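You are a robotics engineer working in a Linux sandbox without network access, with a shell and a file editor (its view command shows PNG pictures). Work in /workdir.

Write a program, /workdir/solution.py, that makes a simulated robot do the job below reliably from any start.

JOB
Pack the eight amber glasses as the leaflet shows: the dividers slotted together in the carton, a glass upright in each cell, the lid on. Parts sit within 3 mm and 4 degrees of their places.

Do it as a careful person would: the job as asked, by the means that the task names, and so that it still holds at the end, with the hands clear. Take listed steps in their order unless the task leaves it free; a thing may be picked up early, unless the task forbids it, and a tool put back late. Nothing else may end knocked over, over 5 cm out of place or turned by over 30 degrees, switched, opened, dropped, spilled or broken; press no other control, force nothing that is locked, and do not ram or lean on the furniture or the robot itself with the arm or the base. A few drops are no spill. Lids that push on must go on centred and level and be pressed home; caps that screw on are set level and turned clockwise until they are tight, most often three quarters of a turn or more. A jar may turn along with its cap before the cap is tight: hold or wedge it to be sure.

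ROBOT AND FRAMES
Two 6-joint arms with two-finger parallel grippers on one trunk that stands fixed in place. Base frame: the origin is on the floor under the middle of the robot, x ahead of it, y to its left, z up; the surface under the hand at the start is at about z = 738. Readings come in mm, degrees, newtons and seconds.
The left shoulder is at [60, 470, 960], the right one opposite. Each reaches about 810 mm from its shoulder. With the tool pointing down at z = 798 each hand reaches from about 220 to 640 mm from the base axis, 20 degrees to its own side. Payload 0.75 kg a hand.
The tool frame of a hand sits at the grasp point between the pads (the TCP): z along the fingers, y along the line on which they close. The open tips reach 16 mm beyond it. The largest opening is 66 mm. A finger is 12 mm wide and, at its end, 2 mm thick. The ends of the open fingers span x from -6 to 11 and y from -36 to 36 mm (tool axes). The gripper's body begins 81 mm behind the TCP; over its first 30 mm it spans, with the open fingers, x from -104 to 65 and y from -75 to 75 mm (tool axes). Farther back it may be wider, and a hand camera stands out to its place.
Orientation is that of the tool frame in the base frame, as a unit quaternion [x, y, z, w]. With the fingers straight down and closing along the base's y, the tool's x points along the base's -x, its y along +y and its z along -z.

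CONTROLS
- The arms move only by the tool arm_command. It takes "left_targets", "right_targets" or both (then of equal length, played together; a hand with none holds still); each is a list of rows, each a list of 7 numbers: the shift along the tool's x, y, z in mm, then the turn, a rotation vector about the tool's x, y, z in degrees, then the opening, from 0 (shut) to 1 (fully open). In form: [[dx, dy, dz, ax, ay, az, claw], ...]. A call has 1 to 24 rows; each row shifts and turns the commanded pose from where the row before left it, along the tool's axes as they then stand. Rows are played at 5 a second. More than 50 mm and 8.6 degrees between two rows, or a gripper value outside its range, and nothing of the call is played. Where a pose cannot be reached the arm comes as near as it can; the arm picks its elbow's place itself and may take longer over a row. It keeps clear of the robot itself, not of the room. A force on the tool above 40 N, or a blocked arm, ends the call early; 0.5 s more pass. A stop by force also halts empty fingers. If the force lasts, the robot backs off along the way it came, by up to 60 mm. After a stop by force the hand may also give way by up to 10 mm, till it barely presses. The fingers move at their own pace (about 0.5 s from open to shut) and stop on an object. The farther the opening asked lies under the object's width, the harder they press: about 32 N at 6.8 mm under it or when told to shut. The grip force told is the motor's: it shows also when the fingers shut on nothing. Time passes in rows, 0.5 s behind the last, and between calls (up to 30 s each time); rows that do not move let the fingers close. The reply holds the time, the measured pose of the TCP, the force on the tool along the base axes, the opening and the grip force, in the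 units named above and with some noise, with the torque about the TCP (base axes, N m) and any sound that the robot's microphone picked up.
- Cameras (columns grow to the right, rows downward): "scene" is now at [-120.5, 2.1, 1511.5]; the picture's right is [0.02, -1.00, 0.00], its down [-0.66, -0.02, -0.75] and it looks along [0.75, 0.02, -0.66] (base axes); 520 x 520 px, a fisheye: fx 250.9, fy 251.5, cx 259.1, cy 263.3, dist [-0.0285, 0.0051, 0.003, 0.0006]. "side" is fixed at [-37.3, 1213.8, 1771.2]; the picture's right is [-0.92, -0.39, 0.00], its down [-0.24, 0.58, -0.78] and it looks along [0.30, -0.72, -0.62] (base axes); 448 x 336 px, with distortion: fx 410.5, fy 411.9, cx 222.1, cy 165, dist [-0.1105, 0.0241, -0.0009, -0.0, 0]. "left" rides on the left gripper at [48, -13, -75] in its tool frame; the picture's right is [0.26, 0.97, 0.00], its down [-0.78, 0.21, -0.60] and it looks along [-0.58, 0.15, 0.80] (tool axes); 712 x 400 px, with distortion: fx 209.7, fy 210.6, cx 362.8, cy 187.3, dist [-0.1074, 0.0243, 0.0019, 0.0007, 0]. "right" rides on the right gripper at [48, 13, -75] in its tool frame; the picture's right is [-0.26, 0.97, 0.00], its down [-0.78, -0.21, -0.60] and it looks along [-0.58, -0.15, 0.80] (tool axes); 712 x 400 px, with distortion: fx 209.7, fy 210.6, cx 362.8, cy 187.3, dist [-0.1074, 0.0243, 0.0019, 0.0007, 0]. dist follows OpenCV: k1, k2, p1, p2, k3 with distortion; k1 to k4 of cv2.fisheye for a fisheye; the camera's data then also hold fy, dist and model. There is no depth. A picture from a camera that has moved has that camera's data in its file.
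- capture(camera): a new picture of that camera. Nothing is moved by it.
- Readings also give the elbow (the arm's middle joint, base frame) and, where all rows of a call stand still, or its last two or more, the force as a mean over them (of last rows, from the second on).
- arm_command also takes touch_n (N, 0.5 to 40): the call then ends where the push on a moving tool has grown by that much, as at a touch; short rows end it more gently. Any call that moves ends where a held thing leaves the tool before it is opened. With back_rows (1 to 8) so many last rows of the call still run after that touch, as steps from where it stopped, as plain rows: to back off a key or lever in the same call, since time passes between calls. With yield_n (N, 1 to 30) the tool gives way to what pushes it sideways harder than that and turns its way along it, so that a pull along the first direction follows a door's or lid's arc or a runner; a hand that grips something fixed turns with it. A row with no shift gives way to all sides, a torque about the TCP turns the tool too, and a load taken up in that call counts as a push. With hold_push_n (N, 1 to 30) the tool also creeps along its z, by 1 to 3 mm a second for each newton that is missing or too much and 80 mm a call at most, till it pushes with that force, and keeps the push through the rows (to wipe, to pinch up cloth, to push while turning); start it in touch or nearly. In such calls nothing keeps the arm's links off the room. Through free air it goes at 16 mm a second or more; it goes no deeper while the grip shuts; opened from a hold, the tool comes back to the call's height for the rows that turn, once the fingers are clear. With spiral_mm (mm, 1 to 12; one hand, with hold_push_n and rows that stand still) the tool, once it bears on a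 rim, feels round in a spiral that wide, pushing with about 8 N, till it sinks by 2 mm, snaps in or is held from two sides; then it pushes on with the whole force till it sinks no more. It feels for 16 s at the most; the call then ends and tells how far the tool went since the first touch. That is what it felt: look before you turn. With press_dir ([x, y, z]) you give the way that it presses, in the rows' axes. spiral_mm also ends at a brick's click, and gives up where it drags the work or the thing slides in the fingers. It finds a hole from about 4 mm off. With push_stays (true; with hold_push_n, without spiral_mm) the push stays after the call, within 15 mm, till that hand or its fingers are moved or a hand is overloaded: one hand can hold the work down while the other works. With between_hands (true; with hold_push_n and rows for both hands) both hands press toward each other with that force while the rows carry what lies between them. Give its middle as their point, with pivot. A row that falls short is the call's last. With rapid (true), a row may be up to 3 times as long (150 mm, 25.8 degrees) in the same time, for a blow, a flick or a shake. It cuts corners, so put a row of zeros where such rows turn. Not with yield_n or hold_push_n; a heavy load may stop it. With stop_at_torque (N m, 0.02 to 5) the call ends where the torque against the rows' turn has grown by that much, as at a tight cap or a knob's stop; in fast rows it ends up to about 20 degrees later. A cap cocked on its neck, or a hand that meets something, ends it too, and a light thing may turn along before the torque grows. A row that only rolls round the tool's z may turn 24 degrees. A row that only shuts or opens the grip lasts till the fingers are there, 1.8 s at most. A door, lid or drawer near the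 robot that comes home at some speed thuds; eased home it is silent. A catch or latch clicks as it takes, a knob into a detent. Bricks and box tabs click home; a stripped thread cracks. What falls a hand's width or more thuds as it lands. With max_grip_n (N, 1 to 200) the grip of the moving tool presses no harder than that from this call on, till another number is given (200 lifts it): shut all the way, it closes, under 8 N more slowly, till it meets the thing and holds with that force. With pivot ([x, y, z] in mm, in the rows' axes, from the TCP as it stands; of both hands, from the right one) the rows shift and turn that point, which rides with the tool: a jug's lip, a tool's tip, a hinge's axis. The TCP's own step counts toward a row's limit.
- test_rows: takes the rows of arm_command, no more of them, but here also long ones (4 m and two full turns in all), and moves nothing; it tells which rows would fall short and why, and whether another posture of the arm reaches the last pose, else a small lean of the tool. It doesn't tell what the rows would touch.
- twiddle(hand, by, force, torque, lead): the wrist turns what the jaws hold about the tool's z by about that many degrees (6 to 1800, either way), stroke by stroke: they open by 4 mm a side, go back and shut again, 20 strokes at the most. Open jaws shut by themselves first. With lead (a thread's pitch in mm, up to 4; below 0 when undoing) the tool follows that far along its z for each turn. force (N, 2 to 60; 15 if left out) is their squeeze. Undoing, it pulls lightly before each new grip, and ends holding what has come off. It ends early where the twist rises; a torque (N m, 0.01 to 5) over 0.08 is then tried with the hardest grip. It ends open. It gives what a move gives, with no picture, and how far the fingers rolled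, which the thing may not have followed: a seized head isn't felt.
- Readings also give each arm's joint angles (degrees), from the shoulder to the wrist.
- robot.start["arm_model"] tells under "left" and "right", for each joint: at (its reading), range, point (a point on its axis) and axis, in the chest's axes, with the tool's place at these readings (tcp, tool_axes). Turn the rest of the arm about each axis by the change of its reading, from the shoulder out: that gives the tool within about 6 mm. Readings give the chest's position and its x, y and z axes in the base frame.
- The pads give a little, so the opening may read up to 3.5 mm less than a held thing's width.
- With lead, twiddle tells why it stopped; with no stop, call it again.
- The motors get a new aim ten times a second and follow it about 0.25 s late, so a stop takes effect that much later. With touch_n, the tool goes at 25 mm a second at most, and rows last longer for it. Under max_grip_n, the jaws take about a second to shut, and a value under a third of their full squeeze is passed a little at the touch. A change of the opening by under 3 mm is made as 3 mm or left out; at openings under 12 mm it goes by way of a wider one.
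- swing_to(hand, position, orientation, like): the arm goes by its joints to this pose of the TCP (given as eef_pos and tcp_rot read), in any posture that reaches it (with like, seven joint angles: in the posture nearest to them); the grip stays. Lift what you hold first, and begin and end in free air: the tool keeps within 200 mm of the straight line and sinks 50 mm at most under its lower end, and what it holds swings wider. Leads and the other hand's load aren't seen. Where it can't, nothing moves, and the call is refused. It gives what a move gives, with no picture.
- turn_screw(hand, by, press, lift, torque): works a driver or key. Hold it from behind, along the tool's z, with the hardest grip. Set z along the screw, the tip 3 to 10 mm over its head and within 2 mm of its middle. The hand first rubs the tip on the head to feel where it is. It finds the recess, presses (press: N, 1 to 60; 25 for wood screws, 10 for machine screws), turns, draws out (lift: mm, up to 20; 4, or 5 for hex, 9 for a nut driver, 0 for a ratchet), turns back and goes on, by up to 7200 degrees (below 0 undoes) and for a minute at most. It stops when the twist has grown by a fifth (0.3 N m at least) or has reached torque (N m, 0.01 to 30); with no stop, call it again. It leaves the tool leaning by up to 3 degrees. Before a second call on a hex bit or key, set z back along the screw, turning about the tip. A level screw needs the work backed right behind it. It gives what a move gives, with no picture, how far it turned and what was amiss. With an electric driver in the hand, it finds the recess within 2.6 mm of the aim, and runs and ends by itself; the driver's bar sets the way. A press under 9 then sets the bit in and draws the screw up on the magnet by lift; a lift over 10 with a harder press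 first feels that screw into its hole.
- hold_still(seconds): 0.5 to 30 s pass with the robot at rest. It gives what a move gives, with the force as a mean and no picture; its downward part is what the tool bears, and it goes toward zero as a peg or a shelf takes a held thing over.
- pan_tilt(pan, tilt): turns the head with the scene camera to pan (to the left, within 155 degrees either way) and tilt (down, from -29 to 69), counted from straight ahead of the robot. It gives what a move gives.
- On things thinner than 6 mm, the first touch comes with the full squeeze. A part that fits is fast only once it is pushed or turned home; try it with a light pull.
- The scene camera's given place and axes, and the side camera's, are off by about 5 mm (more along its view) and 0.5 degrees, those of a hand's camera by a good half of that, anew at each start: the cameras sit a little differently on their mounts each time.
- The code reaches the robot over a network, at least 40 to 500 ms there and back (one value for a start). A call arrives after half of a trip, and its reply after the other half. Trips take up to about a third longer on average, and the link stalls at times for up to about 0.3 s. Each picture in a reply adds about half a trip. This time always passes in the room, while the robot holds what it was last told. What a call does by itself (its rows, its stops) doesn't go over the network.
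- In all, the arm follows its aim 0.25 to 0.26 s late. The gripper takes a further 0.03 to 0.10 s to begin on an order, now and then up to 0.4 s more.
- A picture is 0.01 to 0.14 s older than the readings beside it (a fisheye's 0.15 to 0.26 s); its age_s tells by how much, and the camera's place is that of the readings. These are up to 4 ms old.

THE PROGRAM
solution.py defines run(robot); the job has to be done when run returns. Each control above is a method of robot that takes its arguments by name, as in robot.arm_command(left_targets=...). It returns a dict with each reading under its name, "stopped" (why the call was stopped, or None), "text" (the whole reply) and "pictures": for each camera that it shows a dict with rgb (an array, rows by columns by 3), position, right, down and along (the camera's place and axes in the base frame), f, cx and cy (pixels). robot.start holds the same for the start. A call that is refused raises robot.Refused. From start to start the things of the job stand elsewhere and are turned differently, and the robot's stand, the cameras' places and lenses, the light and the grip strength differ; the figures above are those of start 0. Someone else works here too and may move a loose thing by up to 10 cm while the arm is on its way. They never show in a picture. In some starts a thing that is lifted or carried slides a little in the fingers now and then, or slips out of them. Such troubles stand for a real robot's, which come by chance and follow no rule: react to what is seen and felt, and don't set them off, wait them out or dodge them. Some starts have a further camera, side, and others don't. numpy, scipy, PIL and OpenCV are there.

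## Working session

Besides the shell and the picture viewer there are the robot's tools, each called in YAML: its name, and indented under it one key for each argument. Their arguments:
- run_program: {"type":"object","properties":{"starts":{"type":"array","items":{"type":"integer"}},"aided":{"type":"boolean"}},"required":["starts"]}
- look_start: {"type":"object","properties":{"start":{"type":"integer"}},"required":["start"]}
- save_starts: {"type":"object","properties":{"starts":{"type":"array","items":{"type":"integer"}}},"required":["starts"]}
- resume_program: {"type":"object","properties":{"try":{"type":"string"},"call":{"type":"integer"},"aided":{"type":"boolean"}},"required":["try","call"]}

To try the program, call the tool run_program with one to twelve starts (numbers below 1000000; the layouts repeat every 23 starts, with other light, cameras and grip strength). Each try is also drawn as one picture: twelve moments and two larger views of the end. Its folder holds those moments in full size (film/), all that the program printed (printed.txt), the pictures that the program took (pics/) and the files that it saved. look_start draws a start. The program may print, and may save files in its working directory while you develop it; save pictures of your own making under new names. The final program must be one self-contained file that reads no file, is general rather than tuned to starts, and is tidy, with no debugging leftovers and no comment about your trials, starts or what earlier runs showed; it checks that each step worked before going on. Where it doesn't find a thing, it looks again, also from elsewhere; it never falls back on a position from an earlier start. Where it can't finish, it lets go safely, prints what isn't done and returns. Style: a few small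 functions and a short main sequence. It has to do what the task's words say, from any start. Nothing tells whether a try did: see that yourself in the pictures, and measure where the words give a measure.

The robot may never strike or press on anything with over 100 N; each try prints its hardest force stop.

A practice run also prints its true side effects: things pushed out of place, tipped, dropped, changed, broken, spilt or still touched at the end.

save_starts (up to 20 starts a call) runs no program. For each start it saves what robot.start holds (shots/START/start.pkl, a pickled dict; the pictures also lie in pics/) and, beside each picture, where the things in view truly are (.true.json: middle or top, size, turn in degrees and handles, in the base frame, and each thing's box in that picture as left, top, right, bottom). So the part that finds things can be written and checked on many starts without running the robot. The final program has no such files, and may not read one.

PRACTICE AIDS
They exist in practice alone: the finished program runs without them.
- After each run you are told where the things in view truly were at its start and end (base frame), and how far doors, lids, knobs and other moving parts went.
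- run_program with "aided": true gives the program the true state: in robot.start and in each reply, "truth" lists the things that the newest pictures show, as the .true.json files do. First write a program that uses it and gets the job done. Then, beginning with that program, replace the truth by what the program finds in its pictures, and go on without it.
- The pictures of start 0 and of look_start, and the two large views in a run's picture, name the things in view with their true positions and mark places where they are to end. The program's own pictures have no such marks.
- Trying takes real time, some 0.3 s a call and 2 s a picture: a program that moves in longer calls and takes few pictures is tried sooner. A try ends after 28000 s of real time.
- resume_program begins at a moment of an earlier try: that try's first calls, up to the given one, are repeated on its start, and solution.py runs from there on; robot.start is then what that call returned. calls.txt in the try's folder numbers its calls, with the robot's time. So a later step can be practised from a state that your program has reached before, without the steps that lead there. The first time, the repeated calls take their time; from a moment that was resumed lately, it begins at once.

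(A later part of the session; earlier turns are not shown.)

```bash
cd /workdir; ls runs/004_start8 runs/004_start8/pics | head -80; cut -c1-700 runs/004_start8/printed.txt | head -40; head runs/004_start8/calls.txt; python3 -c "
import pickle
L=pickle.load(open('runs/004_start8/log.pkl','rb'))
for i in (1,2,4,6): print(L[i]['text'][:1200],list(L[i]))
"
```

```text
runs/004_start8:
calls.txt
film
film.png
log.pkl
pics
printed.txt
solution.py

runs/004_start8/pics:
000_left.json
000_left.png
000_right.json
000_right.png
000_scene.json
000_scene.png
000_side.json
000_side.png
002_right.json
002_right.png
004_right.json
004_right.png
006_right.json
006_right.png
009_right.json
009_right.png
011_right.json
011_right.png
014_right.json
014_right.png
016_right.json
016_right.png
018_right.json
018_right.png
021_right.json
021_right.png
023_right.json
023_right.png
026_right.json
026_right.png
028_right.json
028_right.png
030_right.json
030_right.png
033_right.json
033_right.png
036_right.json
036_right.png
038_right.json
038_right.png
040_right.json
040_right.png
043_right.json
043_right.png
045_right.json
045_right.png
048_right.json
048_right.png
050_right.json
050_right.png
053_right.json
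053_right.png
055_right.json
055_right.png
/workdir/runs/004_start8 ['Refused', 'start']
right t 1.6 cmd [ 450. -100. 1000.] err [-0.6  1.8  6.3] [ 0.33 -0.02  0.09] None [0.6, 1.6, 4.0] []
t: 1.6
left_eef_pos: [415.8, 312.0, 1044.9]
left_tcp_rot: [0.001, 1.0, 0.002, -0.007]
left_ft_force: [-1.2, 0.7, -0.6]
left_wrist_torque: [-0.06, 0.04, 0.03]
left_width: 66.0
left_grasp_force: 0.1
left_joint angles: [23.9, 6.3, 0.0, 85.1, 0.1, 89.5, 23.7]
left_elbow: [143.9, 432.9, 1252.0]
right_eef_pos: [449.4, -98.2, 1006.3]
right_tcp_rot: [0.0, 0.966, 0.003, 0.259]
right_ft_force: [0.6, 1.6, 4.0]
right_wrist_torque: [-0.15, 0.21, -0.1]
right_width: 66.0
right_grasp_force: 0.1
right_joint angles: [52.0, 23.0, 0.0, 73.4, -25.2, 66.0, 58.8]
right_elbow: [166.0, -334.0, 1212.9]
right joints allow a turn about the tool's z of: [110.0, -230.0]
chest position: [-0.1, 0.2, 959.9]
chest axes: [[1.0, 0.0, 0.0], [0.0, 1.0, 0.0], [0.0, 0.0, 1.0]]
head pan, tilt: [12.7, 29.7]
[{'name': 'glassware carton', 'centre': [473.0, 14.0, 769.0], 'size': [255.0, 135.0, 60.0], 'yaw': 1.0, 'tilt': 0, 'foot_top_z': [739.0, 799.0]}, {'name': 'long divider', 'centre': [546.0, -257.0, 773.0], 'size': [234.0, 4.0, 52.0], 'yaw': 1.0, 'tilt': 0, 'foot_top_z': [747.0, 799.0]}, {'name': 'short divider', 'centre': [545.0, -161.0, 773.0], 'size': [115.0, 4.0, 52.0], 'yaw': 1.0, 'tilt': 0, 'foot_top_z': [747.0, 799.0]}, {'name': 'short divider', 'centre': [545.0, -193.0, 773.0], 'size': [115.0, 4.0, 52.0], 'yaw': 1.0, 'tilt': 0, 'foot_top_z': [747.0, 799.0]}, {'name': 'short divider', 'centre': [546.0, -225.0, 773.0], 'size': [115.0, 4.0, 52.0], 'yaw': 1.0, 'tilt': 0, 'foot_top_z': [747
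taken
right t 3.7 cmd [ 600. -100. 1000.] err [-41.9   0.6   0.6] [ 0.27 -2.73 -0.19] None [-10.3, -9.2, -3.5] []
right t 4.9 cmd [650. -50. 950.] err [-90.2 -47.5  47.9] [ 0.29 -2.6  -0.3 ] None [-5.6, -4.2, -0.5] []
right t 6.9 cmd [ 650. -150.  950.] err [-88.6 -47.4  35.8] [-0.41 -1.56 -0.31] None [14.5, 8.8, 3.0] []
right t 8.8 cmd [ 680. -100.  900.] err [-90.8 -53.8  53.2] [ 0.37 -3.67 -0.31] None [-4.8, -3.8, 0.2] []
right t 11.6 cmd [ 500. -210.  880.] err [-90.1 -51.3  36.9] [ 0.   -3.44  0.11] None [9.2, 5.4, -0.6] []
right t 13.0 cmd [ 545. -210.  850.] err [-92.8 -54.6  44.7] [ 0.34 -3.55  0.  ] None [-6.9, -3.3, 0.5] []
right t 16.4 cmd [ 545. -130.  850.] err [-89.3 -54.1  45.5] [ 0.49 -3.73  0.08] None [-8.1, -6.1, -1.7] []
right t 18.1 cmd [ 545. -130.  830.] err [-88.  -52.7  45.8] [ 0.86 -3.83  0.18] None [-10.3, -8.9, 0.3] []
right t 20.0 cmd [ 545. -230.  850.] err [-88.1 -53.5  37.1] [-0.24 -3.32 -0.08] None [10.4, 4.8, -1.6] []
right t 25.6 cmd [ 545. -280.  880.] err [-90.3 -50.6  37.7] [ 0.41 -3.32  0.08] None [9.8, 3.1, -2.0] []
right t 29.0 cmd [ 576. -407.  900.] err [-94.3 -51.1  41.3] [ 0.8  -3.32  0.57] None [-6.4, -0.2, -2.2] []
right t 30.6 cmd [ 576. -407.  860.] err [-87.8 -51.1  48.6] [ 0.8  -4.13  0.34] None [1.3, -0.8, 3.5] []
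right t 34.0 cmd [ 576. -340.  880.] err [-94.  -53.7  38.2] [ 0.65 -2.92  0.08] None [-1.1, 1.0, -5.0] []
right t 37.6 cmd [ 380. -400.  850.] err [-86.4 -51.6  31.5] [ 0.92 -3.9   0.11] None [6.3, 0.3, -0.2] []
right t 39.0 cmd [ 380. -400.  790.] err [-81.  -50.9  36.1] [ 1.03 -4.24  0.23] None [2.1, 0.5, 3.9] []
1 1.6 s arm_command
2 1.8 s capture
3 3.7 s arm_command
4 3.9 s capture
5 4.9 s arm_command
6 5.2 s capture
7 6.9 s arm_command
8 7.1 s capture
9 8.8 s arm_command
10 9.0 s capture
taken ['stopped', 'text', 'taken', 'truth', 'pictures']
t: 3.7
left_eef_pos: [415.8, 312.1, 1044.9]
left_tcp_rot: [0.001, 1.0, 0.003, -0.006]
left_ft_force: [-0.3, 0.6, -0.5]
left_wrist_torque: [-0.09, 0.05, 0.01]
left_width: 66.0
left_grasp_force: 0.1
left_joint angles: [23.9, 6.3, 0.0, 85.1, 0.1, 89.5, 23.7]
left_elbow: [143.9, 432.9, 1252.0]
right_eef_pos: [558.1, -99.4, 1000.6]
right_tcp_rot: [0.002, 0.98, 0.002, 0.197]
right_ft_force: [-10.3, -9.2, -3.5]
right_wrist_torque: [0.16, -0.22, 0.04]
right_width: 66.0
right_grasp_force: 0.1
right_joint angles: [41.3, 52.6, 0.0, 19.8, -14.6, 90.0, 39.2]
right_elbow: [266.0, -289.0, 1095.2]
right hand out of reach, approached as far as the arm can: row 4 (row 4: the arm is stretched; short by 13.0 mm and 1.0 degrees)
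right joints allow a turn about the tool's z of: [130.0, -210.0]
chest position: [-0.1, 0.2, 959.9]
chest axes: [[1.0, 0.0, 0.0], [0.0, 1.0, 0.0], [0.0, 0.0, 1.0]]
head pan, tilt: [12.7, 29.7] ['stopped', 'text', 't', 'left_eef_pos', 'left_tcp_rot', 'left_ft_force', 'left_wrist_torque', 'left_width', 'left_grasp_force', 'left_joint angles', 'left_elbow', 'right_eef_pos', 'right_tcp_rot', 'right_ft_force', 'right_wrist_torque', 'right_width', 'right_grasp_force', 'right_joint angles', 'right_elbow', 'right hand out of reach, approached as far as the arm can', "right joints allow a turn about the tool's z of", 'chest position', 'chest axes', 'head pan, tilt', 'truth', 'pictures']
t: 4.9
left_eef_pos: [415.8, 312.1, 1044.9]
left_tcp_rot: [0.001, 1.0, 0.003, -0.006]
left_ft_force: [-1.0, 1.2, 0.3]
left_wrist_torque: [-0.08, -0.03, -0.04]
left_width: 66.0
left_grasp_force: 0.1
left_joint angles: [23.9, 6.3, 0.0, 85.1, 0.1, 89.5, 23.7]
left_elbow: [143.9, 432.9, 1252.0]
right_eef_pos: [559.8, -97.5, 997.9]
right_tcp_rot: [0.003, 0.981, 0.002, 0.196]
right_ft_force: [-5.6, -4.2, -0.5]
right_wrist_torque: [0.19, -0.21, 0.08]
right_width: 66.0
right_grasp_force: 0.1
right_joint angles: [41.3, 55.6, 0.0, 14.5, -14.6, 92.3, 38.7]
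right_elbow: [271.1, -284.1, 1080.0]
right hand out of reach, approached as far as the arm can: row 1 (row 1: the arm is stretched; short by 25.0 mm and 0.0 degrees)
right joints allow a turn about the tool's z of: [130.0, -210.0]
chest position: [-0.1, 0.2, 959.9]
chest axes: [[1.0, 0.0, 0.0], [0.0, 1.0, 0.0], [0.0, 0.0, 1.0]]
head pan, tilt: [12.7, 29.7] ['stopped', 'text', 't', 'left_eef_pos', 'left_tcp_rot', 'left_ft_force', 'left_wrist_torque', 'left_width', 'left_grasp_force', 'left_joint angles', 'left_elbow', 'right_eef_pos', 'right_tcp_rot', 'right_ft_force', 'right_wrist_torque', 'right_width', 'right_grasp_force', 'right_joint angles', 'right_elbow', 'right hand out of reach, approached as far as the arm can', "right joints allow a turn about the tool's z of", 'chest position', 'chest axes', 'head pan, tilt', 'truth', 'pictures']
t: 6.9
left_eef_pos: [415.8, 312.1, 1044.9]
left_tcp_rot: [0.001, 1.0, 0.003, -0.006]
left_ft_force: [-0.9, -0.5, 0.3]
left_wrist_torque: [-0.11, 0.0, 0.02]
left_width: 66.0
left_grasp_force: 0.0
left_joint angles: [23.9, 6.3, 0.0, 85.1, 0.1, 89.5, 23.7]
left_elbow: [143.9, 432.9, 1252.0]
right_eef_pos: [561.4, -197.4, 985.8]
right_tcp_rot: [0.002, 0.982, -0.004, 0.187]
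right_ft_force: [14.5, 8.8, 3.0]
right_wrist_torque: [-0.19, 0.16, -0.05]
right_width: 66.0
right_grasp_force: 0.1
right_joint angles: [32.7, 31.7, 0.0, 60.6, -12.6, 69.9, 35.4]
right_elbow: [235.0, -357.1, 1183.7]
right joints allow a turn about the tool's z of: [140.0, -210.0]
chest position: [-0.1, 0.2, 959.9]
chest axes: [[1.0, 0.0, 0.0], [0.0, 1.0, 0.0], [0.0, 0.0, 1.0]]
head pan, tilt: [12.7, 29.7] ['stopped', 'text', 't', 'left_eef_pos', 'left_tcp_rot', 'left_ft_force', 'left_wrist_torque', 'left_width', 'left_grasp_force', 'left_joint angles', 'left_elbow', 'right_eef_pos', 'right_tcp_rot', 'right_ft_force', 'right_wrist_torque', 'right_width', 'right_grasp_force', 'right_joint angles', 'right_elbow', "right joints allow a turn about the tool's z of", 'chest position', 'chest axes', 'head pan, tilt', 'truth', 'pictures']
```

View /workdir/runs/004_start8/film.png

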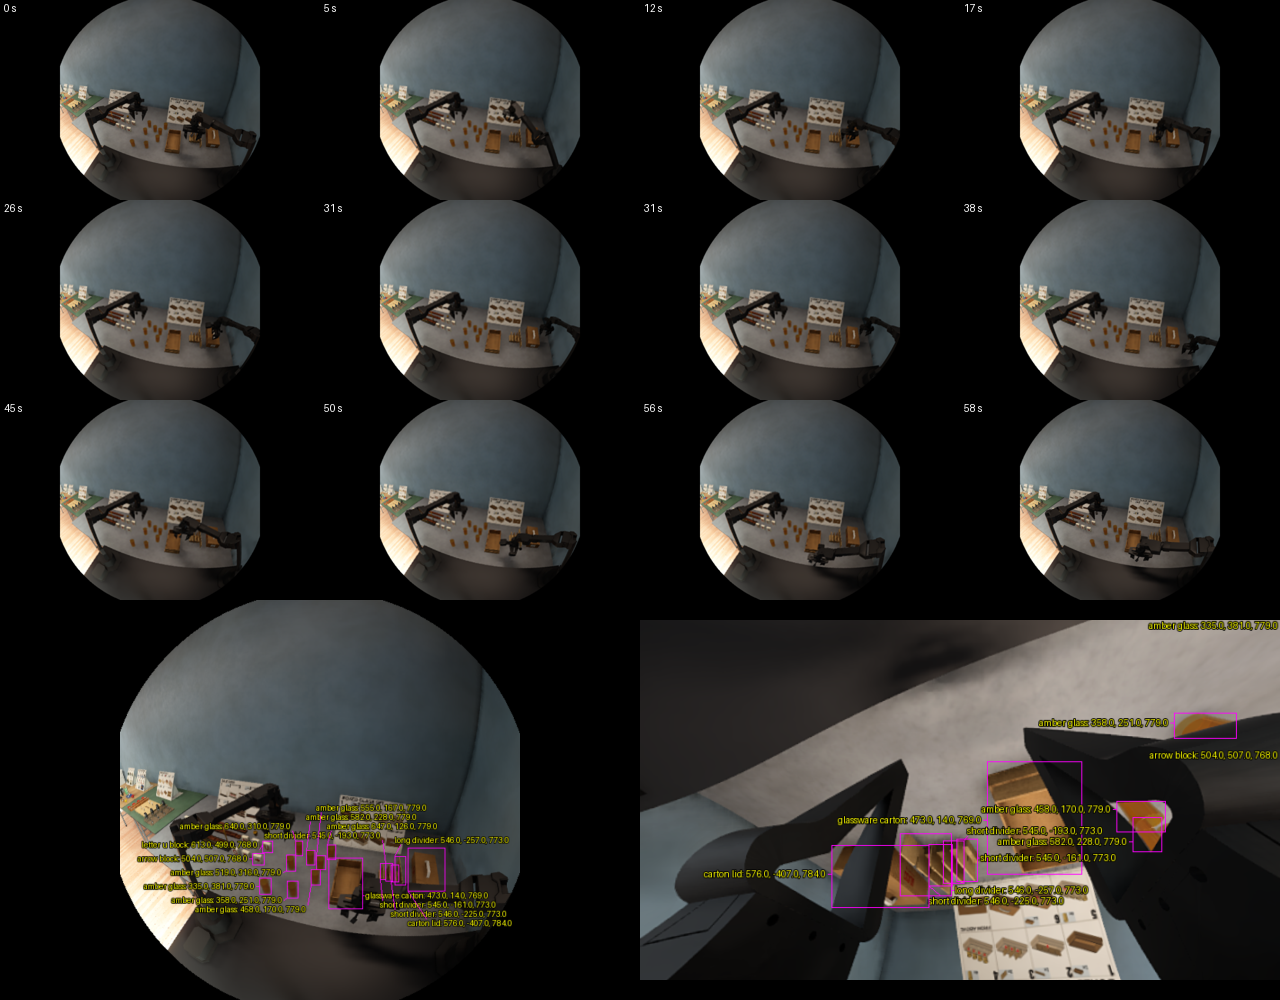

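```bash
cd /workdir; cat > mont.py <<'E'
import cv2,numpy as np,sys
def mont(fs,out,cols=2,scale=1,rot=True):
    ims=[]
    for f in fs:
        im=cv2.imread(f) if isinstance(f,str) else f
        if rot and im.shape[1]==712: im=cv2.rotate(im,cv2.ROTATE_180)
        if scale!=1: im=cv2.resize(im,None,fx=scale,fy=scale,interpolation=cv2.INTER_CUBIC if scale>1 else cv2.INTER_AREA)
        im=im.copy()
        if isinstance(f,str): cv2.putText(im,f.split('/')[-1],(5,15),0,0.5,(0,255,0),1)
        ims.append(im)
    h=max(i.shape[0] for i in ims);w=max(i.shape[1] for i in ims)
    ims=[np.pad(i,((0,h-i.shape[0]),(0,w-i.shape[1]),(0,0))) for i in ims]
    while len(ims)%cols: ims.append(np.zeros_like(ims[0]))
    cv2.imwrite(out,np.vstack([np.hstack(ims[i:i+cols]) for i in range(0,len(ims),cols)]))
if __name__=='__main__':
    mont(sys.argv[3:],'v/a.png',int(sys.argv[1]),float(sys.argv[2]))
E
cd /workdir; P=runs/004_start8/pics; python3 mont.py 2 1 $P/011_right.png $P/016_right.png $P/018_right.png $P/021_right.png $P/026_right.png $P/030_right.png $P/043_right.png $P/048_right.png
```

```text
(no output)
```

View /workdir/v/a.png

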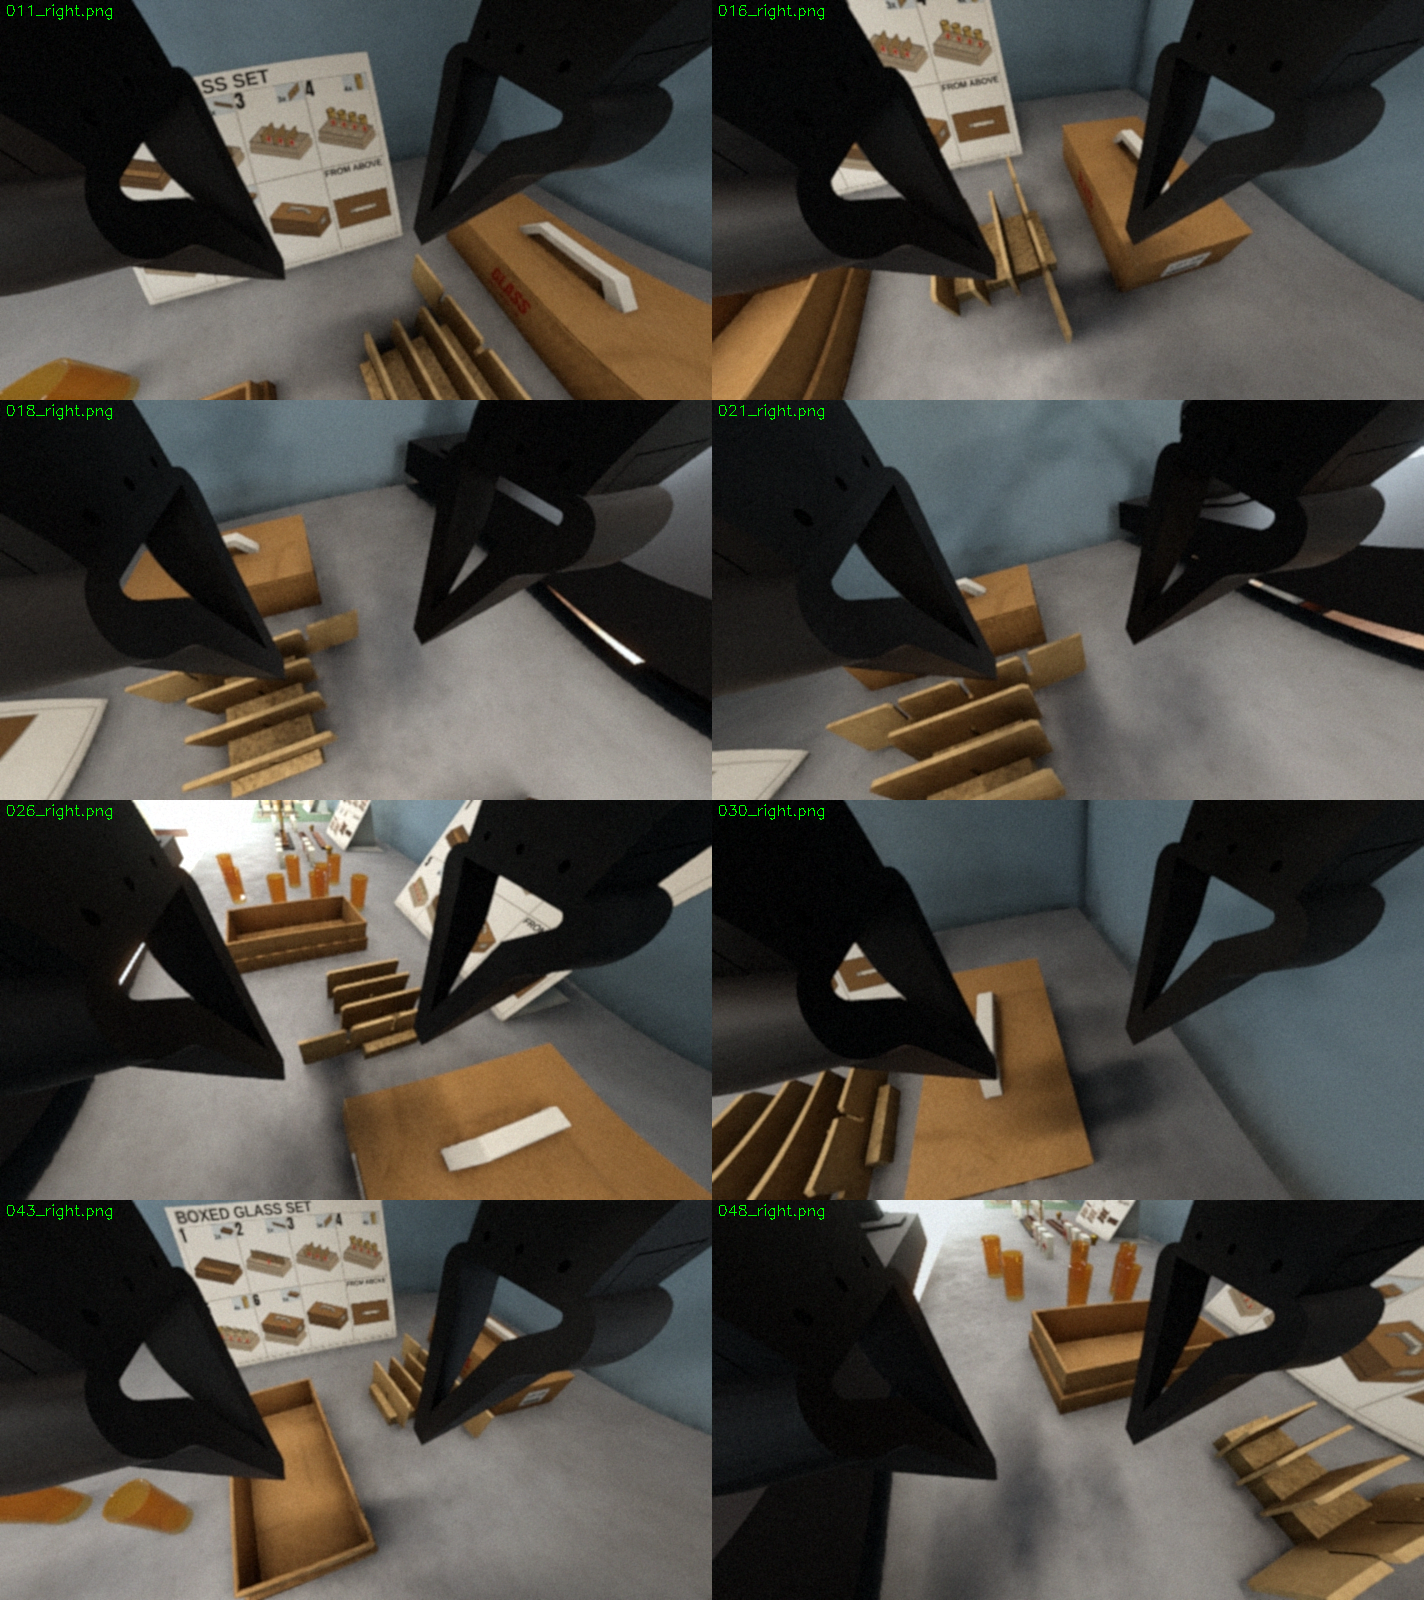

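```bash
cd /workdir; cat > kin.py <<'E'
import numpy as np
from scipy.spatial.transform import Rotation as Ro
DOWN=np.diag([-1.,1,-1])
def rot(v): return Ro.from_rotvec(v).as_matrix()
def rvec(R): return Ro.from_matrix(R).as_rotvec()
def pose(R=np.eye(3),p=(0,0,0)):
    T=np.eye(4);T[:3,:3]=R;T[:3,3]=p;return T
def inv(T): return pose(T[:3,:3].T,-T[:3,:3].T@T[:3,3])
def ori(yaw=0,pitch=0,roll=0):
    return rot([0,0,np.radians(yaw)])@rot([0,-np.radians(pitch),0])@DOWN@rot([0,0,np.radians(roll)])
IDX=[0,1,3,4,5,6]
class Kin:
    def __init__(s,start,side):
        m=start['arm_model'][side]; c=np.array(start['chest position'])
        s.at=np.radians(m['at'])[IDX]; s.rng=np.radians(m['range'])[IDX]
        s.pt=np.array(m['point'])[IDX]+c; ax=np.array(m['axis'])[IDX]; s.ax=ax/np.linalg.norm(ax,axis=1)[:,None]
        s.T0=pose(Ro.from_matrix(np.array(m['tool_axes']).T).as_matrix(),np.array(m['tcp'])+c)
    def fk(s,q,full=False):
        T=np.eye(4);P=[];A=[]
        for i in range(6):
            P.append(T[:3,:3]@s.pt[i]+T[:3,3]);A.append(T[:3,:3]@s.ax[i])
            R=rot(s.ax[i]*(q[i]-s.at[i])); T=T@pose(R,s.pt[i]-R@s.pt[i])
        T=T@s.T0
        return (T,np.array(P),np.array(A)) if full else T
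    def jac(s,q):
        T,P,A=s.fk(q,True)
        return T,np.vstack([np.cross(A,T[:3,3]-P).T,A.T])
    def ik(s,G,q):
        q=np.array(q,float)
        for _ in range(40):
            T,J=s.jac(q); e=np.r_[G[:3,3]-T[:3,3],200*rvec(G[:3,:3]@T[:3,:3].T)]
            if np.abs(e).max()<1e-3: return q
            J[3:]*=200
            d=np.linalg.solve(J.T@J+4*np.eye(6),J.T@e); q=q+d*min(1,0.4/np.abs(d).max())
            q=np.clip(q,s.rng[:,0],s.rng[:,1])
        return None
def read(d,side): return pose(Ro.from_quat(d[side+'_tcp_rot']).as_matrix(),d[side+'_eef_pos'])
def joints(d,side): return np.radians(d[side+'_joint angles'])[IDX]
def campose(p): return pose(Ro.from_matrix(np.array([p['right'],p['down'],p['along']]).T).as_matrix(),p['position'])
E
cat > /tmp/a.py <<'E'
import sys; sys.path.insert(0,'/workdir')
from kin import *
import pickle
np.set_printoptions(precision=2,suppress=True,linewidth=200)
for st in (8,3):
  S=pickle.load(open(f'shots/{st}/start.pkl','rb'))
  for side in ('left','right'):
    k=Kin(S,side); T,P,A=k.fk(np.zeros(6),True); print(T[:3].ravel(),P.ravel(),A.ravel(),sep='\n')
    p=S['pictures'][side]; print((inv(read(S,side))@campose(p))[:3].ravel(),p['f'],p['fy'],p['cx'],p['cy'],p['dist'])
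S=pickle.load(open(f'shots/8/start.pkl','rb'));k=Kin(S,'right')
L=pickle.load(open('runs/004_start8/log.pkl','rb'))
for d,c in list(zip(L[::2],L[1::2]))[::3]:
    T=read(d,'right');F=k.fk(joints(d,'right')); C=inv(T)@campose(c['pictures']['right'])
    print(T[:3,3]-F[:3,3],np.degrees(rvec(T[:3,:3]@F[:3,:3].T)),C[:3,3],np.degrees(rvec(C[:3,:3])))
E
python3 /tmp/a.py
```

```text
[   1.      0.     -0.    119.41   -0.      1.      0.    470.25    0.     -0.      1.   1759.68]
[  59.9   470.2   911.9    59.9   470.2   959.9   119.48  470.24 1259.87  119.43  470.23 1459.86  119.46  470.23 1559.86  119.45  470.17 1664.67]
[ 0.  0. -1.  0.  1.  0.  0.  1.  0. -0. -0. -1.  0.  1. -0. -0. -0. -1.]
[  0.26  -0.78  -0.58  48.42   0.97   0.21   0.15 -12.7    0.    -0.6    0.8  -74.48] 209.7 210.6 362.8 187.3 [-0.11  0.02  0.    0.    0.  ]
[   1.     -0.     -0.    119.27    0.      1.      0.   -469.8     0.     -0.      1.   1759.59]
[  59.9  -469.8   911.8    59.9  -469.8   959.9   119.45 -469.78 1259.88  119.42 -469.81 1459.86  119.4  -469.75 1559.86  119.36 -469.72 1664.57]
[ 0.  0.  1. -0.  1.  0. -0.  1. -0. -0.  0.  1. -0.  1. -0. -0.  0.  1.]
[ -0.26  -0.78  -0.58  47.75   0.97  -0.2   -0.15  13.58   0.    -0.6    0.8  -75.2 ] 209.7 210.6 362.8 187.3 [-0.11  0.02  0.    0.    0.  ]
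[   1.      0.     -0.    119.95   -0.      1.      0.    470.1     0.     -0.      1.   1759.68]
[  60.4   470.1   911.8    60.4   470.1   959.9   119.92  470.13 1259.92  119.97  470.1  1459.97  120.    470.05 1559.96  120.06  470.11 1664.67]
[ 0.  0. -1. -0.  1.  0. -0.  1.  0. -0.  0. -1. -0.  1.  0. -0. -0. -1.]
[  0.26  -0.78  -0.58  48.47   0.97   0.2    0.15 -12.7   -0.    -0.6    0.8  -74.37] 209.7 210.6 362.8 187.3 [-0.11  0.02  0.    0.    0.  ]
[   1.     -0.     -0.    119.73    0.      1.      0.   -469.93    0.     -0.      1.   1759.54]
[  60.4  -469.9   911.9    60.4  -469.9   959.9   119.92 -469.89 1259.85  119.84 -469.89 1459.87  119.86 -469.89 1559.82  119.77 -469.9  1664.63]
[ 0.  0.  1. -0.  1.  0. -0.  1.  0.  0.  0.  1. -0.  1. -0.  0.  0.  1.]
[ -0.26  -0.78  -0.58  47.65   0.97  -0.21  -0.15  13.39   0.    -0.6    0.8  -75.24] 209.7 210.6 362.8 187.3 [-0.11  0.02  0.    0.    0.  ]
[ 0.43 -0.17  0.03] [-0.07 -0.06  0.04] [ 47.96  13.06 -74.86] [-25.76 -33.51 100.73]
[ 0.28 -0.74 -0.42] [-0.12  0.12  0.  ] [ 48.57  13.24 -74.57] [-25.64 -33.4  100.84]
[0.29 0.07 0.38] [ 0.14  0.04 -0.02] [ 47.55  13.54 -74.91] [-25.67 -33.54 100.77]
[ 0.05 -0.1  -0.29] [ 0.02  0.03 -0.03] [ 47.9  12.6 -75. ] [-25.54 -33.45 100.79]
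[ 0.3  -0.03  0.34] [-0.06 -0.09 -0.01] [ 47.87  13.13 -74.67] [-25.68 -33.35 100.79]
[ 0.54 -0.28 -0.07] [ 0.03  0.06 -0.06] [ 48.16  13.31 -74.54] [-25.65 -33.45 100.79]
[ 0.26 -0.29  0.28] [ 0.04 -0.08 -0.07] [ 47.38  12.85 -74.96] [-25.73 -33.32 100.81]
[0.11 0.23 0.22] [0.03 0.03 0.  ] [ 47.73  13.19 -74.85] [-25.68 -33.35 100.86]
```

```bash
cd /workdir; cat > kin.py <<'E'
import numpy as np, cv2, pickle
from scipy.spatial.transform import Rotation as Ro
np.set_printoptions(precision=2,suppress=True,linewidth=200)
DOWN=np.diag([-1.,1,-1])
def rot(v): return cv2.Rodrigues(np.array(v,float))[0]
def rvec(R): return Ro.from_matrix(R).as_rotvec()
def rz(a): c,s=np.cos(a),np.sin(a); return np.array([[c,-s,0],[s,c,0],[0,0,1.]])
def ry(a): c,s=np.cos(a),np.sin(a); return np.array([[c,0,s],[0,1.,0],[-s,0,c]])
def pose(R=np.eye(3),p=(0,0,0)):
    T=np.eye(4);T[:3,:3]=R;T[:3,3]=p;return T
def inv(T): return pose(T[:3,:3].T,-T[:3,:3].T@T[:3,3])
def ori(yaw=0,pitch=0,roll=0):
    return rz(np.radians(yaw))@ry(-np.radians(pitch))@DOWN@rz(np.radians(roll))
IDX=[0,1,3,4,5,6]
SH={'left':np.array([60,470,960.]),'right':np.array([60,-470,960.])}
UP=np.array([59.55,0,300]);FORE=300.;HAND=199.8
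RNG=np.radians([[-175,175],[-104,70],[2,178],[-175,175],[-105,126],[-175,175]])
def fk(side,q,full=False):
    a,b,c,d,e,f=q;R0=rz(a);R2=R0@ry(b+c);R3=R2@rz(d);R4=R3@ry(e)
    S=SH[side];E=S+R0@ry(b)@UP;W=E+R2[:,2]*FORE
    T=pose(R4@rz(f),W+R4[:,2]*HAND)
    if full: return T,np.array([S,S,E,W,W,W]),np.array([[0,0,1],R0[:,1],R0[:,1],R2[:,2],R3[:,1],R4[:,2]])
    return T
def ik(side,T):
    w=T[:3,3]-HAND*T[:3,2]-SH[side];a=np.arctan2(w[1],w[0]);r=np.hypot(w[0],w[1]);D=np.linalg.norm(w);U=np.linalg.norm(UP);o=np.arctan2(UP[0],UP[2])
    cc=(D*D-U*U-FORE**2)/(2*U*FORE)
    if cc>1: return None
    k=np.arccos(cc);b=np.arctan2(r,w[2])-np.arctan2(FORE*np.sin(k),U+FORE*np.cos(k))-o;c=k+o
    M=(rz(a)@ry(b+c)).T@T[:3,:3]
    return np.array([a,b,c,np.arctan2(M[1,2],M[0,2]),np.arccos(np.clip(M[2,2],-1,1)),np.arctan2(M[2,1],-M[2,0])])
def read(d,side): return pose(Ro.from_quat(d[side+'_tcp_rot']).as_matrix(),d[side+'_eef_pos'])
def joints(d,side): return np.radians(d[side+'_joint angles'])[IDX]*([1]*6 if side=='right' else [-1,1,1,-1,1,-1])
def campose(p): return pose(Ro.from_matrix(np.array([p['right'],p['down'],p['along']]).T).as_matrix(),p['position'])
LOG=[]
class Arm:
    def __init__(s,robot,side):
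        s.r=robot;s.side=side;s.last=robot.start
        s.T=read(s.last,side);s.claw=1
    def go(s,G,step=40,extra=0,quiet=False,**kw):
        q=ik(s.side,G)
        if q is None or q[2]<np.radians(20): print('UNREACH',G[:3,3]);return
        rv=rvec(s.T[:3,:3].T@G[:3,:3]);dp=G[:3,3]-s.T[:3,3]
        n=int(max(1,np.ceil(np.linalg.norm(dp)/step),np.ceil(np.degrees(np.linalg.norm(rv))/8)))
        rows=[];Rc=s.T[:3,:3]
        for i in range(n):
            rows.append([*(Rc.T@dp/n),*np.degrees(rv/n),s.claw]);Rc=Rc@rot(rv/n)
        rows+=[[0]*6+[s.claw]]*extra
        for i in range(0,len(rows),24):
            s.last=s.r.arm_command(**{s.side+'_targets':[[float(x) for x in r] for r in rows[i:i+24]]},**kw)
        s.T=G;M=read(s.last,s.side)
        odd=[l for l in s.last['text'].split('\n') if not l.startswith(('t:','left_','right_','chest','head','right joints','left joints'))]
        if not quiet or odd: print(s.side[0],s.last['t'],G[:3,3],'err',(M[:3,3]-G[:3,3]).round(1),'dq',np.degrees(joints(s.last,s.side)-q),s.last[s.side+'_ft_force'],s.last[s.side+'_width'],odd or '')
        LOG.append(dict(kind='move',side=s.side,cmd=G,rep={k:v for k,v in s.last.items() if k!='pictures'}))
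        return True
    def cap(s,cam=None):
        c=s.r.capture(camera=cam or s.side)
        LOG.append(dict(kind='pic',side=cam or s.side,pic=c['pictures'][cam or s.side],truth=c.get('truth'),rep={k:v for k,v in s.last.items() if k!='pictures'}))
E
cat > solution.py <<'E'
import sys; sys.path.insert(0,'/workdir')
from kin import *
def run(robot):
    a=Arm(robot,'right'); l=Arm(robot,'left')
    l.go(pose(ori(0),[330,330,1020]))
    a.go(pose(ori(0),[400,-100,1000]))
    for p,y,pt in [([600,-60,960],15,35),([640,-30,930],15,40),([650,10,930],20,48),([660,-110,930],15,30),([640,-30,880],15,35),([650,10,880],20,45),([600,-60,960],15,35),
        ([430,-200,900],14,0),([412,-181,830],14,0),([435,-274,830],14,0),([400,-130,860],-76,0),([420,-212,840],-76,0),([420,-212,830],-76,25),([420,-212,900],14,0),([430,-260,860],104,0),([430,-260,850],104,25),
        ([450,-400,930],0,0),([520,-467,880],-24,0),([520,-467,880],66,0),([380,-450,900],0,0),([380,-450,800],0,20),([380,-450,920],0,0),
        ([430,-70,920],0,0),([440,-70,850],0,0),([440,-90,840],45,15),([490,-90,850],90,0)]:
        if a.go(pose(ori(y,pt),p)): a.cap()
    # gripper shape
    a.go(pose(ori(0),[380,-100,920]))
    l.go(pose(ori(-90,50),[380,40,980]));l.cap()
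    a.claw=0.06;a.go(pose(ori(0),[380,-100,920]));
    a.go(pose(ori(90),[380,-100,920]));l.cap();a.cap()
    a.claw=0.62;a.go(pose(ori(90),[380,-100,920]));l.cap();a.cap()
    a.go(pose(ori(0),[380,-100,920]))
    a.go(pose(ori(-90),[380,-100,920]));l.cap()
    a.go(pose(ori(0),[420,-100,900]))
    print('steps')
    for ax in (0,1,2):
        for d in [2]*7+[-2]*7:
            G=a.T.copy();G[ax,3]+=d;a.go(G)
    pickle.dump(LOG,open('log.pkl','wb'))
E
```

```text
(no output)
```

run_program:
  starts: [13]
  aided: true

```text
start 13: the program ran to its end; ended at 103 s after 100 calls; force stops 0; side effects: none; picture: runs/005_start13/film.png
truly, at the start (base frame, mm): glassware carton middle [492.0, 13.0, 774.0], turned -91.0 degrees; long divider middle [435.0, -274.0, 778.0], turned 14.0 degrees; short divider middle [412.0, -181.0, 778.0], turned 14.0 degrees; short divider middle [420.0, -212.0, 778.0], turned 14.0 degrees; short divider middle [428.0, -243.0, 778.0], turned 14.0 degrees; amber glass middle [652.0, -151.0, 785.0], turned -131.0 degrees; amber glass middle [612.0, 55.0, 785.0], turned 27.0 degrees; amber glass middle [375.0, 334.0, 785.0], turned -11.0 degrees; amber glass middle [335.0, 60.0, 785.0], turned 163.0 degrees; amber glass middle [434.0, 210.0, 785.0], turned -99.0 degrees; amber glass middle [584.0, 342.0, 785.0], turned 64.0 degrees; amber glass middle [486.0, 440.0, 785.0], turned 27.0 degrees; amber glass middle [292.0, 217.0, 785.0], turned -55.0 degrees; carton lid middle [527.0, -467.0, 789.0], turned 66.0 degrees; slotted block middle [424.0, -228.0, 755.0], turned 14.0 degrees; arrow block middle [450.0, 513.0, 773.0], turned -86.0 degrees
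truly, at the end (base frame, mm): glassware carton middle [492.0, 13.0, 774.0], turned -91.0 degrees; long divider middle [435.0, -274.0, 778.0], turned 14.0 degrees; short divider middle [412.0, -181.0, 778.0], turned 14.0 degrees; short divider middle [420.0, -212.0, 778.0], turned 14.0 degrees; short divider middle [428.0, -243.0, 778.0], turned 14.0 degrees; amber glass middle [652.0, -151.0, 785.0], turned -131.0 degrees; amber glass middle [612.0, 55.0, 785.0], turned 27.0 degrees; amber glass middle [375.0, 334.0, 785.0], turned -11.0 degrees; amber glass middle [335.0, 60.0, 785.0], turned 163.0 degrees; amber glass middle [434.0, 210.0, 785.0], turned -99.0 degrees; amber glass middle [584.0, 342.0, 785.0], turned 64.0 degrees; amber glass middle [486.0, 440.0, 785.0], turned 27.0 degrees; amber glass middle [292.0, 217.0, 785.0], turned -55.0 degrees; carton lid middle [527.0, -467.0, 789.0], turned 66.0 degrees; slotted block middle [424.0, -228.0, 755.0], turned 14.0 degrees; leaflet middle [830.0, -34.0, 877.0], turned -88.0 degrees
0.4, -1.0] 40.6 
r 85.4 [420. -86. 900.] err [ 1.1 -1.3  2.2] dq [-0.25 -0.38  0.3   0.2  -0.22 -0.15] [-9.2, -10.1, -1.3] 40.6 
r 86.2 [420. -88. 900.] err [0.9 0.9 2.1] dq [-0.1  -0.04 -0.3   0.2   0.05  0.1 ] [3.2, 3.0, 0.9] 40.6 
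r 87.0 [420. -90. 900.] err [ 0.2  1.8 -0.2] dq [ 0.05  0.29 -0.5   0.2   0.11  0.15] [5.3, 6.1, 1.5] 40.6 
r 87.9 [420. -92. 900.] err [-1.6  2.4 -4.5] dq [ 0.2   0.62 -0.29  0.2  -0.03  0.3 ] [8.1, 8.3, 0.6] 40.6 
r 88.7 [420. -94. 900.] err [-0.7  2.2 -6. ] dq [ 0.15  0.95 -0.57  0.2   0.12  0.15] [9.3, 9.5, 0.6] 40.6 
r 89.5 [420. -96. 900.] err [-1.8  1.6 -9.9] dq [ 0.21  1.27 -0.35  0.2  -0.03  0.21] [11.2, 12.3, -1.4] 40.6 
r 90.3 [420. -98. 900.] err [ -1.3   2.2 -10.6] dq [ 0.26  1.49 -0.51  0.2   0.02  0.26] [11.3, 12.4, -1.4] 40.6 
r 91.2 [ 420. -100.  900.] err [ -1.7   2.5 -10.3] dq [ 0.22  1.41 -0.57  0.2   0.06  0.32] [10.0, 10.5, -1.9] 40.6 
r 92.0 [ 420. -100.  902.] err [ -1.4   1.9 -11.2] dq [ 0.22  1.41 -0.36  0.2  -0.15  0.22] [7.9, 7.7, -3.1] 40.6 
r 92.8 [ 420. -100.  904.] err [ -1.5   1.3 -11.9] dq [ 0.22  1.41 -0.14  0.2  -0.16  0.22] [6.3, 6.8, -4.1] 40.6 
r 93.6 [ 420. -100.  906.] err [ -1.9   1.  -13.4] dq [ 0.22  1.41  0.07  0.2  -0.38  0.22] [4.3, 4.0, -4.2] 40.6 
r 94.5 [ 420. -100.  908.] err [ -2.6   0.4 -13.3] dq [ 0.22  1.3   0.3   0.2  -0.4   0.22] [3.7, 4.3, -4.6] 40.6 
r 95.3 [ 420. -100.  910.] err [ -2.8   0.  -13.9] dq [ 0.22  1.4   0.32  0.2  -0.22  0.22] [2.1, 2.4, -5.7] 40.6 
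r 96.1 [ 420. -100.  912.] err [ -3.3  -0.2 -14.8] dq [ 0.22  1.39  0.55  0.2  -0.44  0.22] [1.5, 2.0, -5.6] 40.6 
r 97.0 [ 420. -100.  914.] err [ -2.7   0.2 -14.7] dq [ 0.22  1.47  0.39  0.2  -0.36  0.22] [0.8, 2.3, -5.9] 40.6 
r 97.8 [ 420. -100.  912.] err [ -2.6   0.3 -12.6] dq [ 0.22  1.39  0.15  0.2  -0.04  0.22] [6.3, 5.8, -2.3] 40.6 
r 98.6 [ 420. -100.  910.] err [ -2.3   1.1 -10.7] dq [ 0.22  1.3  -0.08  0.2  -0.02  0.22] [8.1, 8.1, -1.3] 40.6 
r 99.4 [ 420. -100.  908.] err [-1.3  1.8 -9.3] dq [ 0.22  1.2  -0.3   0.2  -0.1   0.22] [10.2, 11.6, -0.1] 40.6 
r 100.2 [ 420. -100.  906.] err [-1.5  1.5 -9.6] dq [ 0.22  1.11 -0.03  0.2  -0.18  0.22] [10.1, 10.9, 0.3] 40.6 
r 101.1 [ 420. -100.  904.] err [-1.   1.7 -7.9] dq [ 0.12  1.01 -0.24  0.2  -0.16  0.22] [9.6, 8.9, 0.0] 40.6 
r 101.9 [ 420. -100.  902.] err [-1.1  1.5 -7.7] dq [ 0.12  0.91 -0.06  0.2  -0.25  0.22] [8.8, 8.6, -0.1] 40.6 
r 102.7 [ 420. -100.  900.] err [-0.7  1.9 -5.7] dq [ 0.12  0.81 -0.27  0.2  -0.14  0.22] [7.3, 7.9, 0.4] 40.6
```

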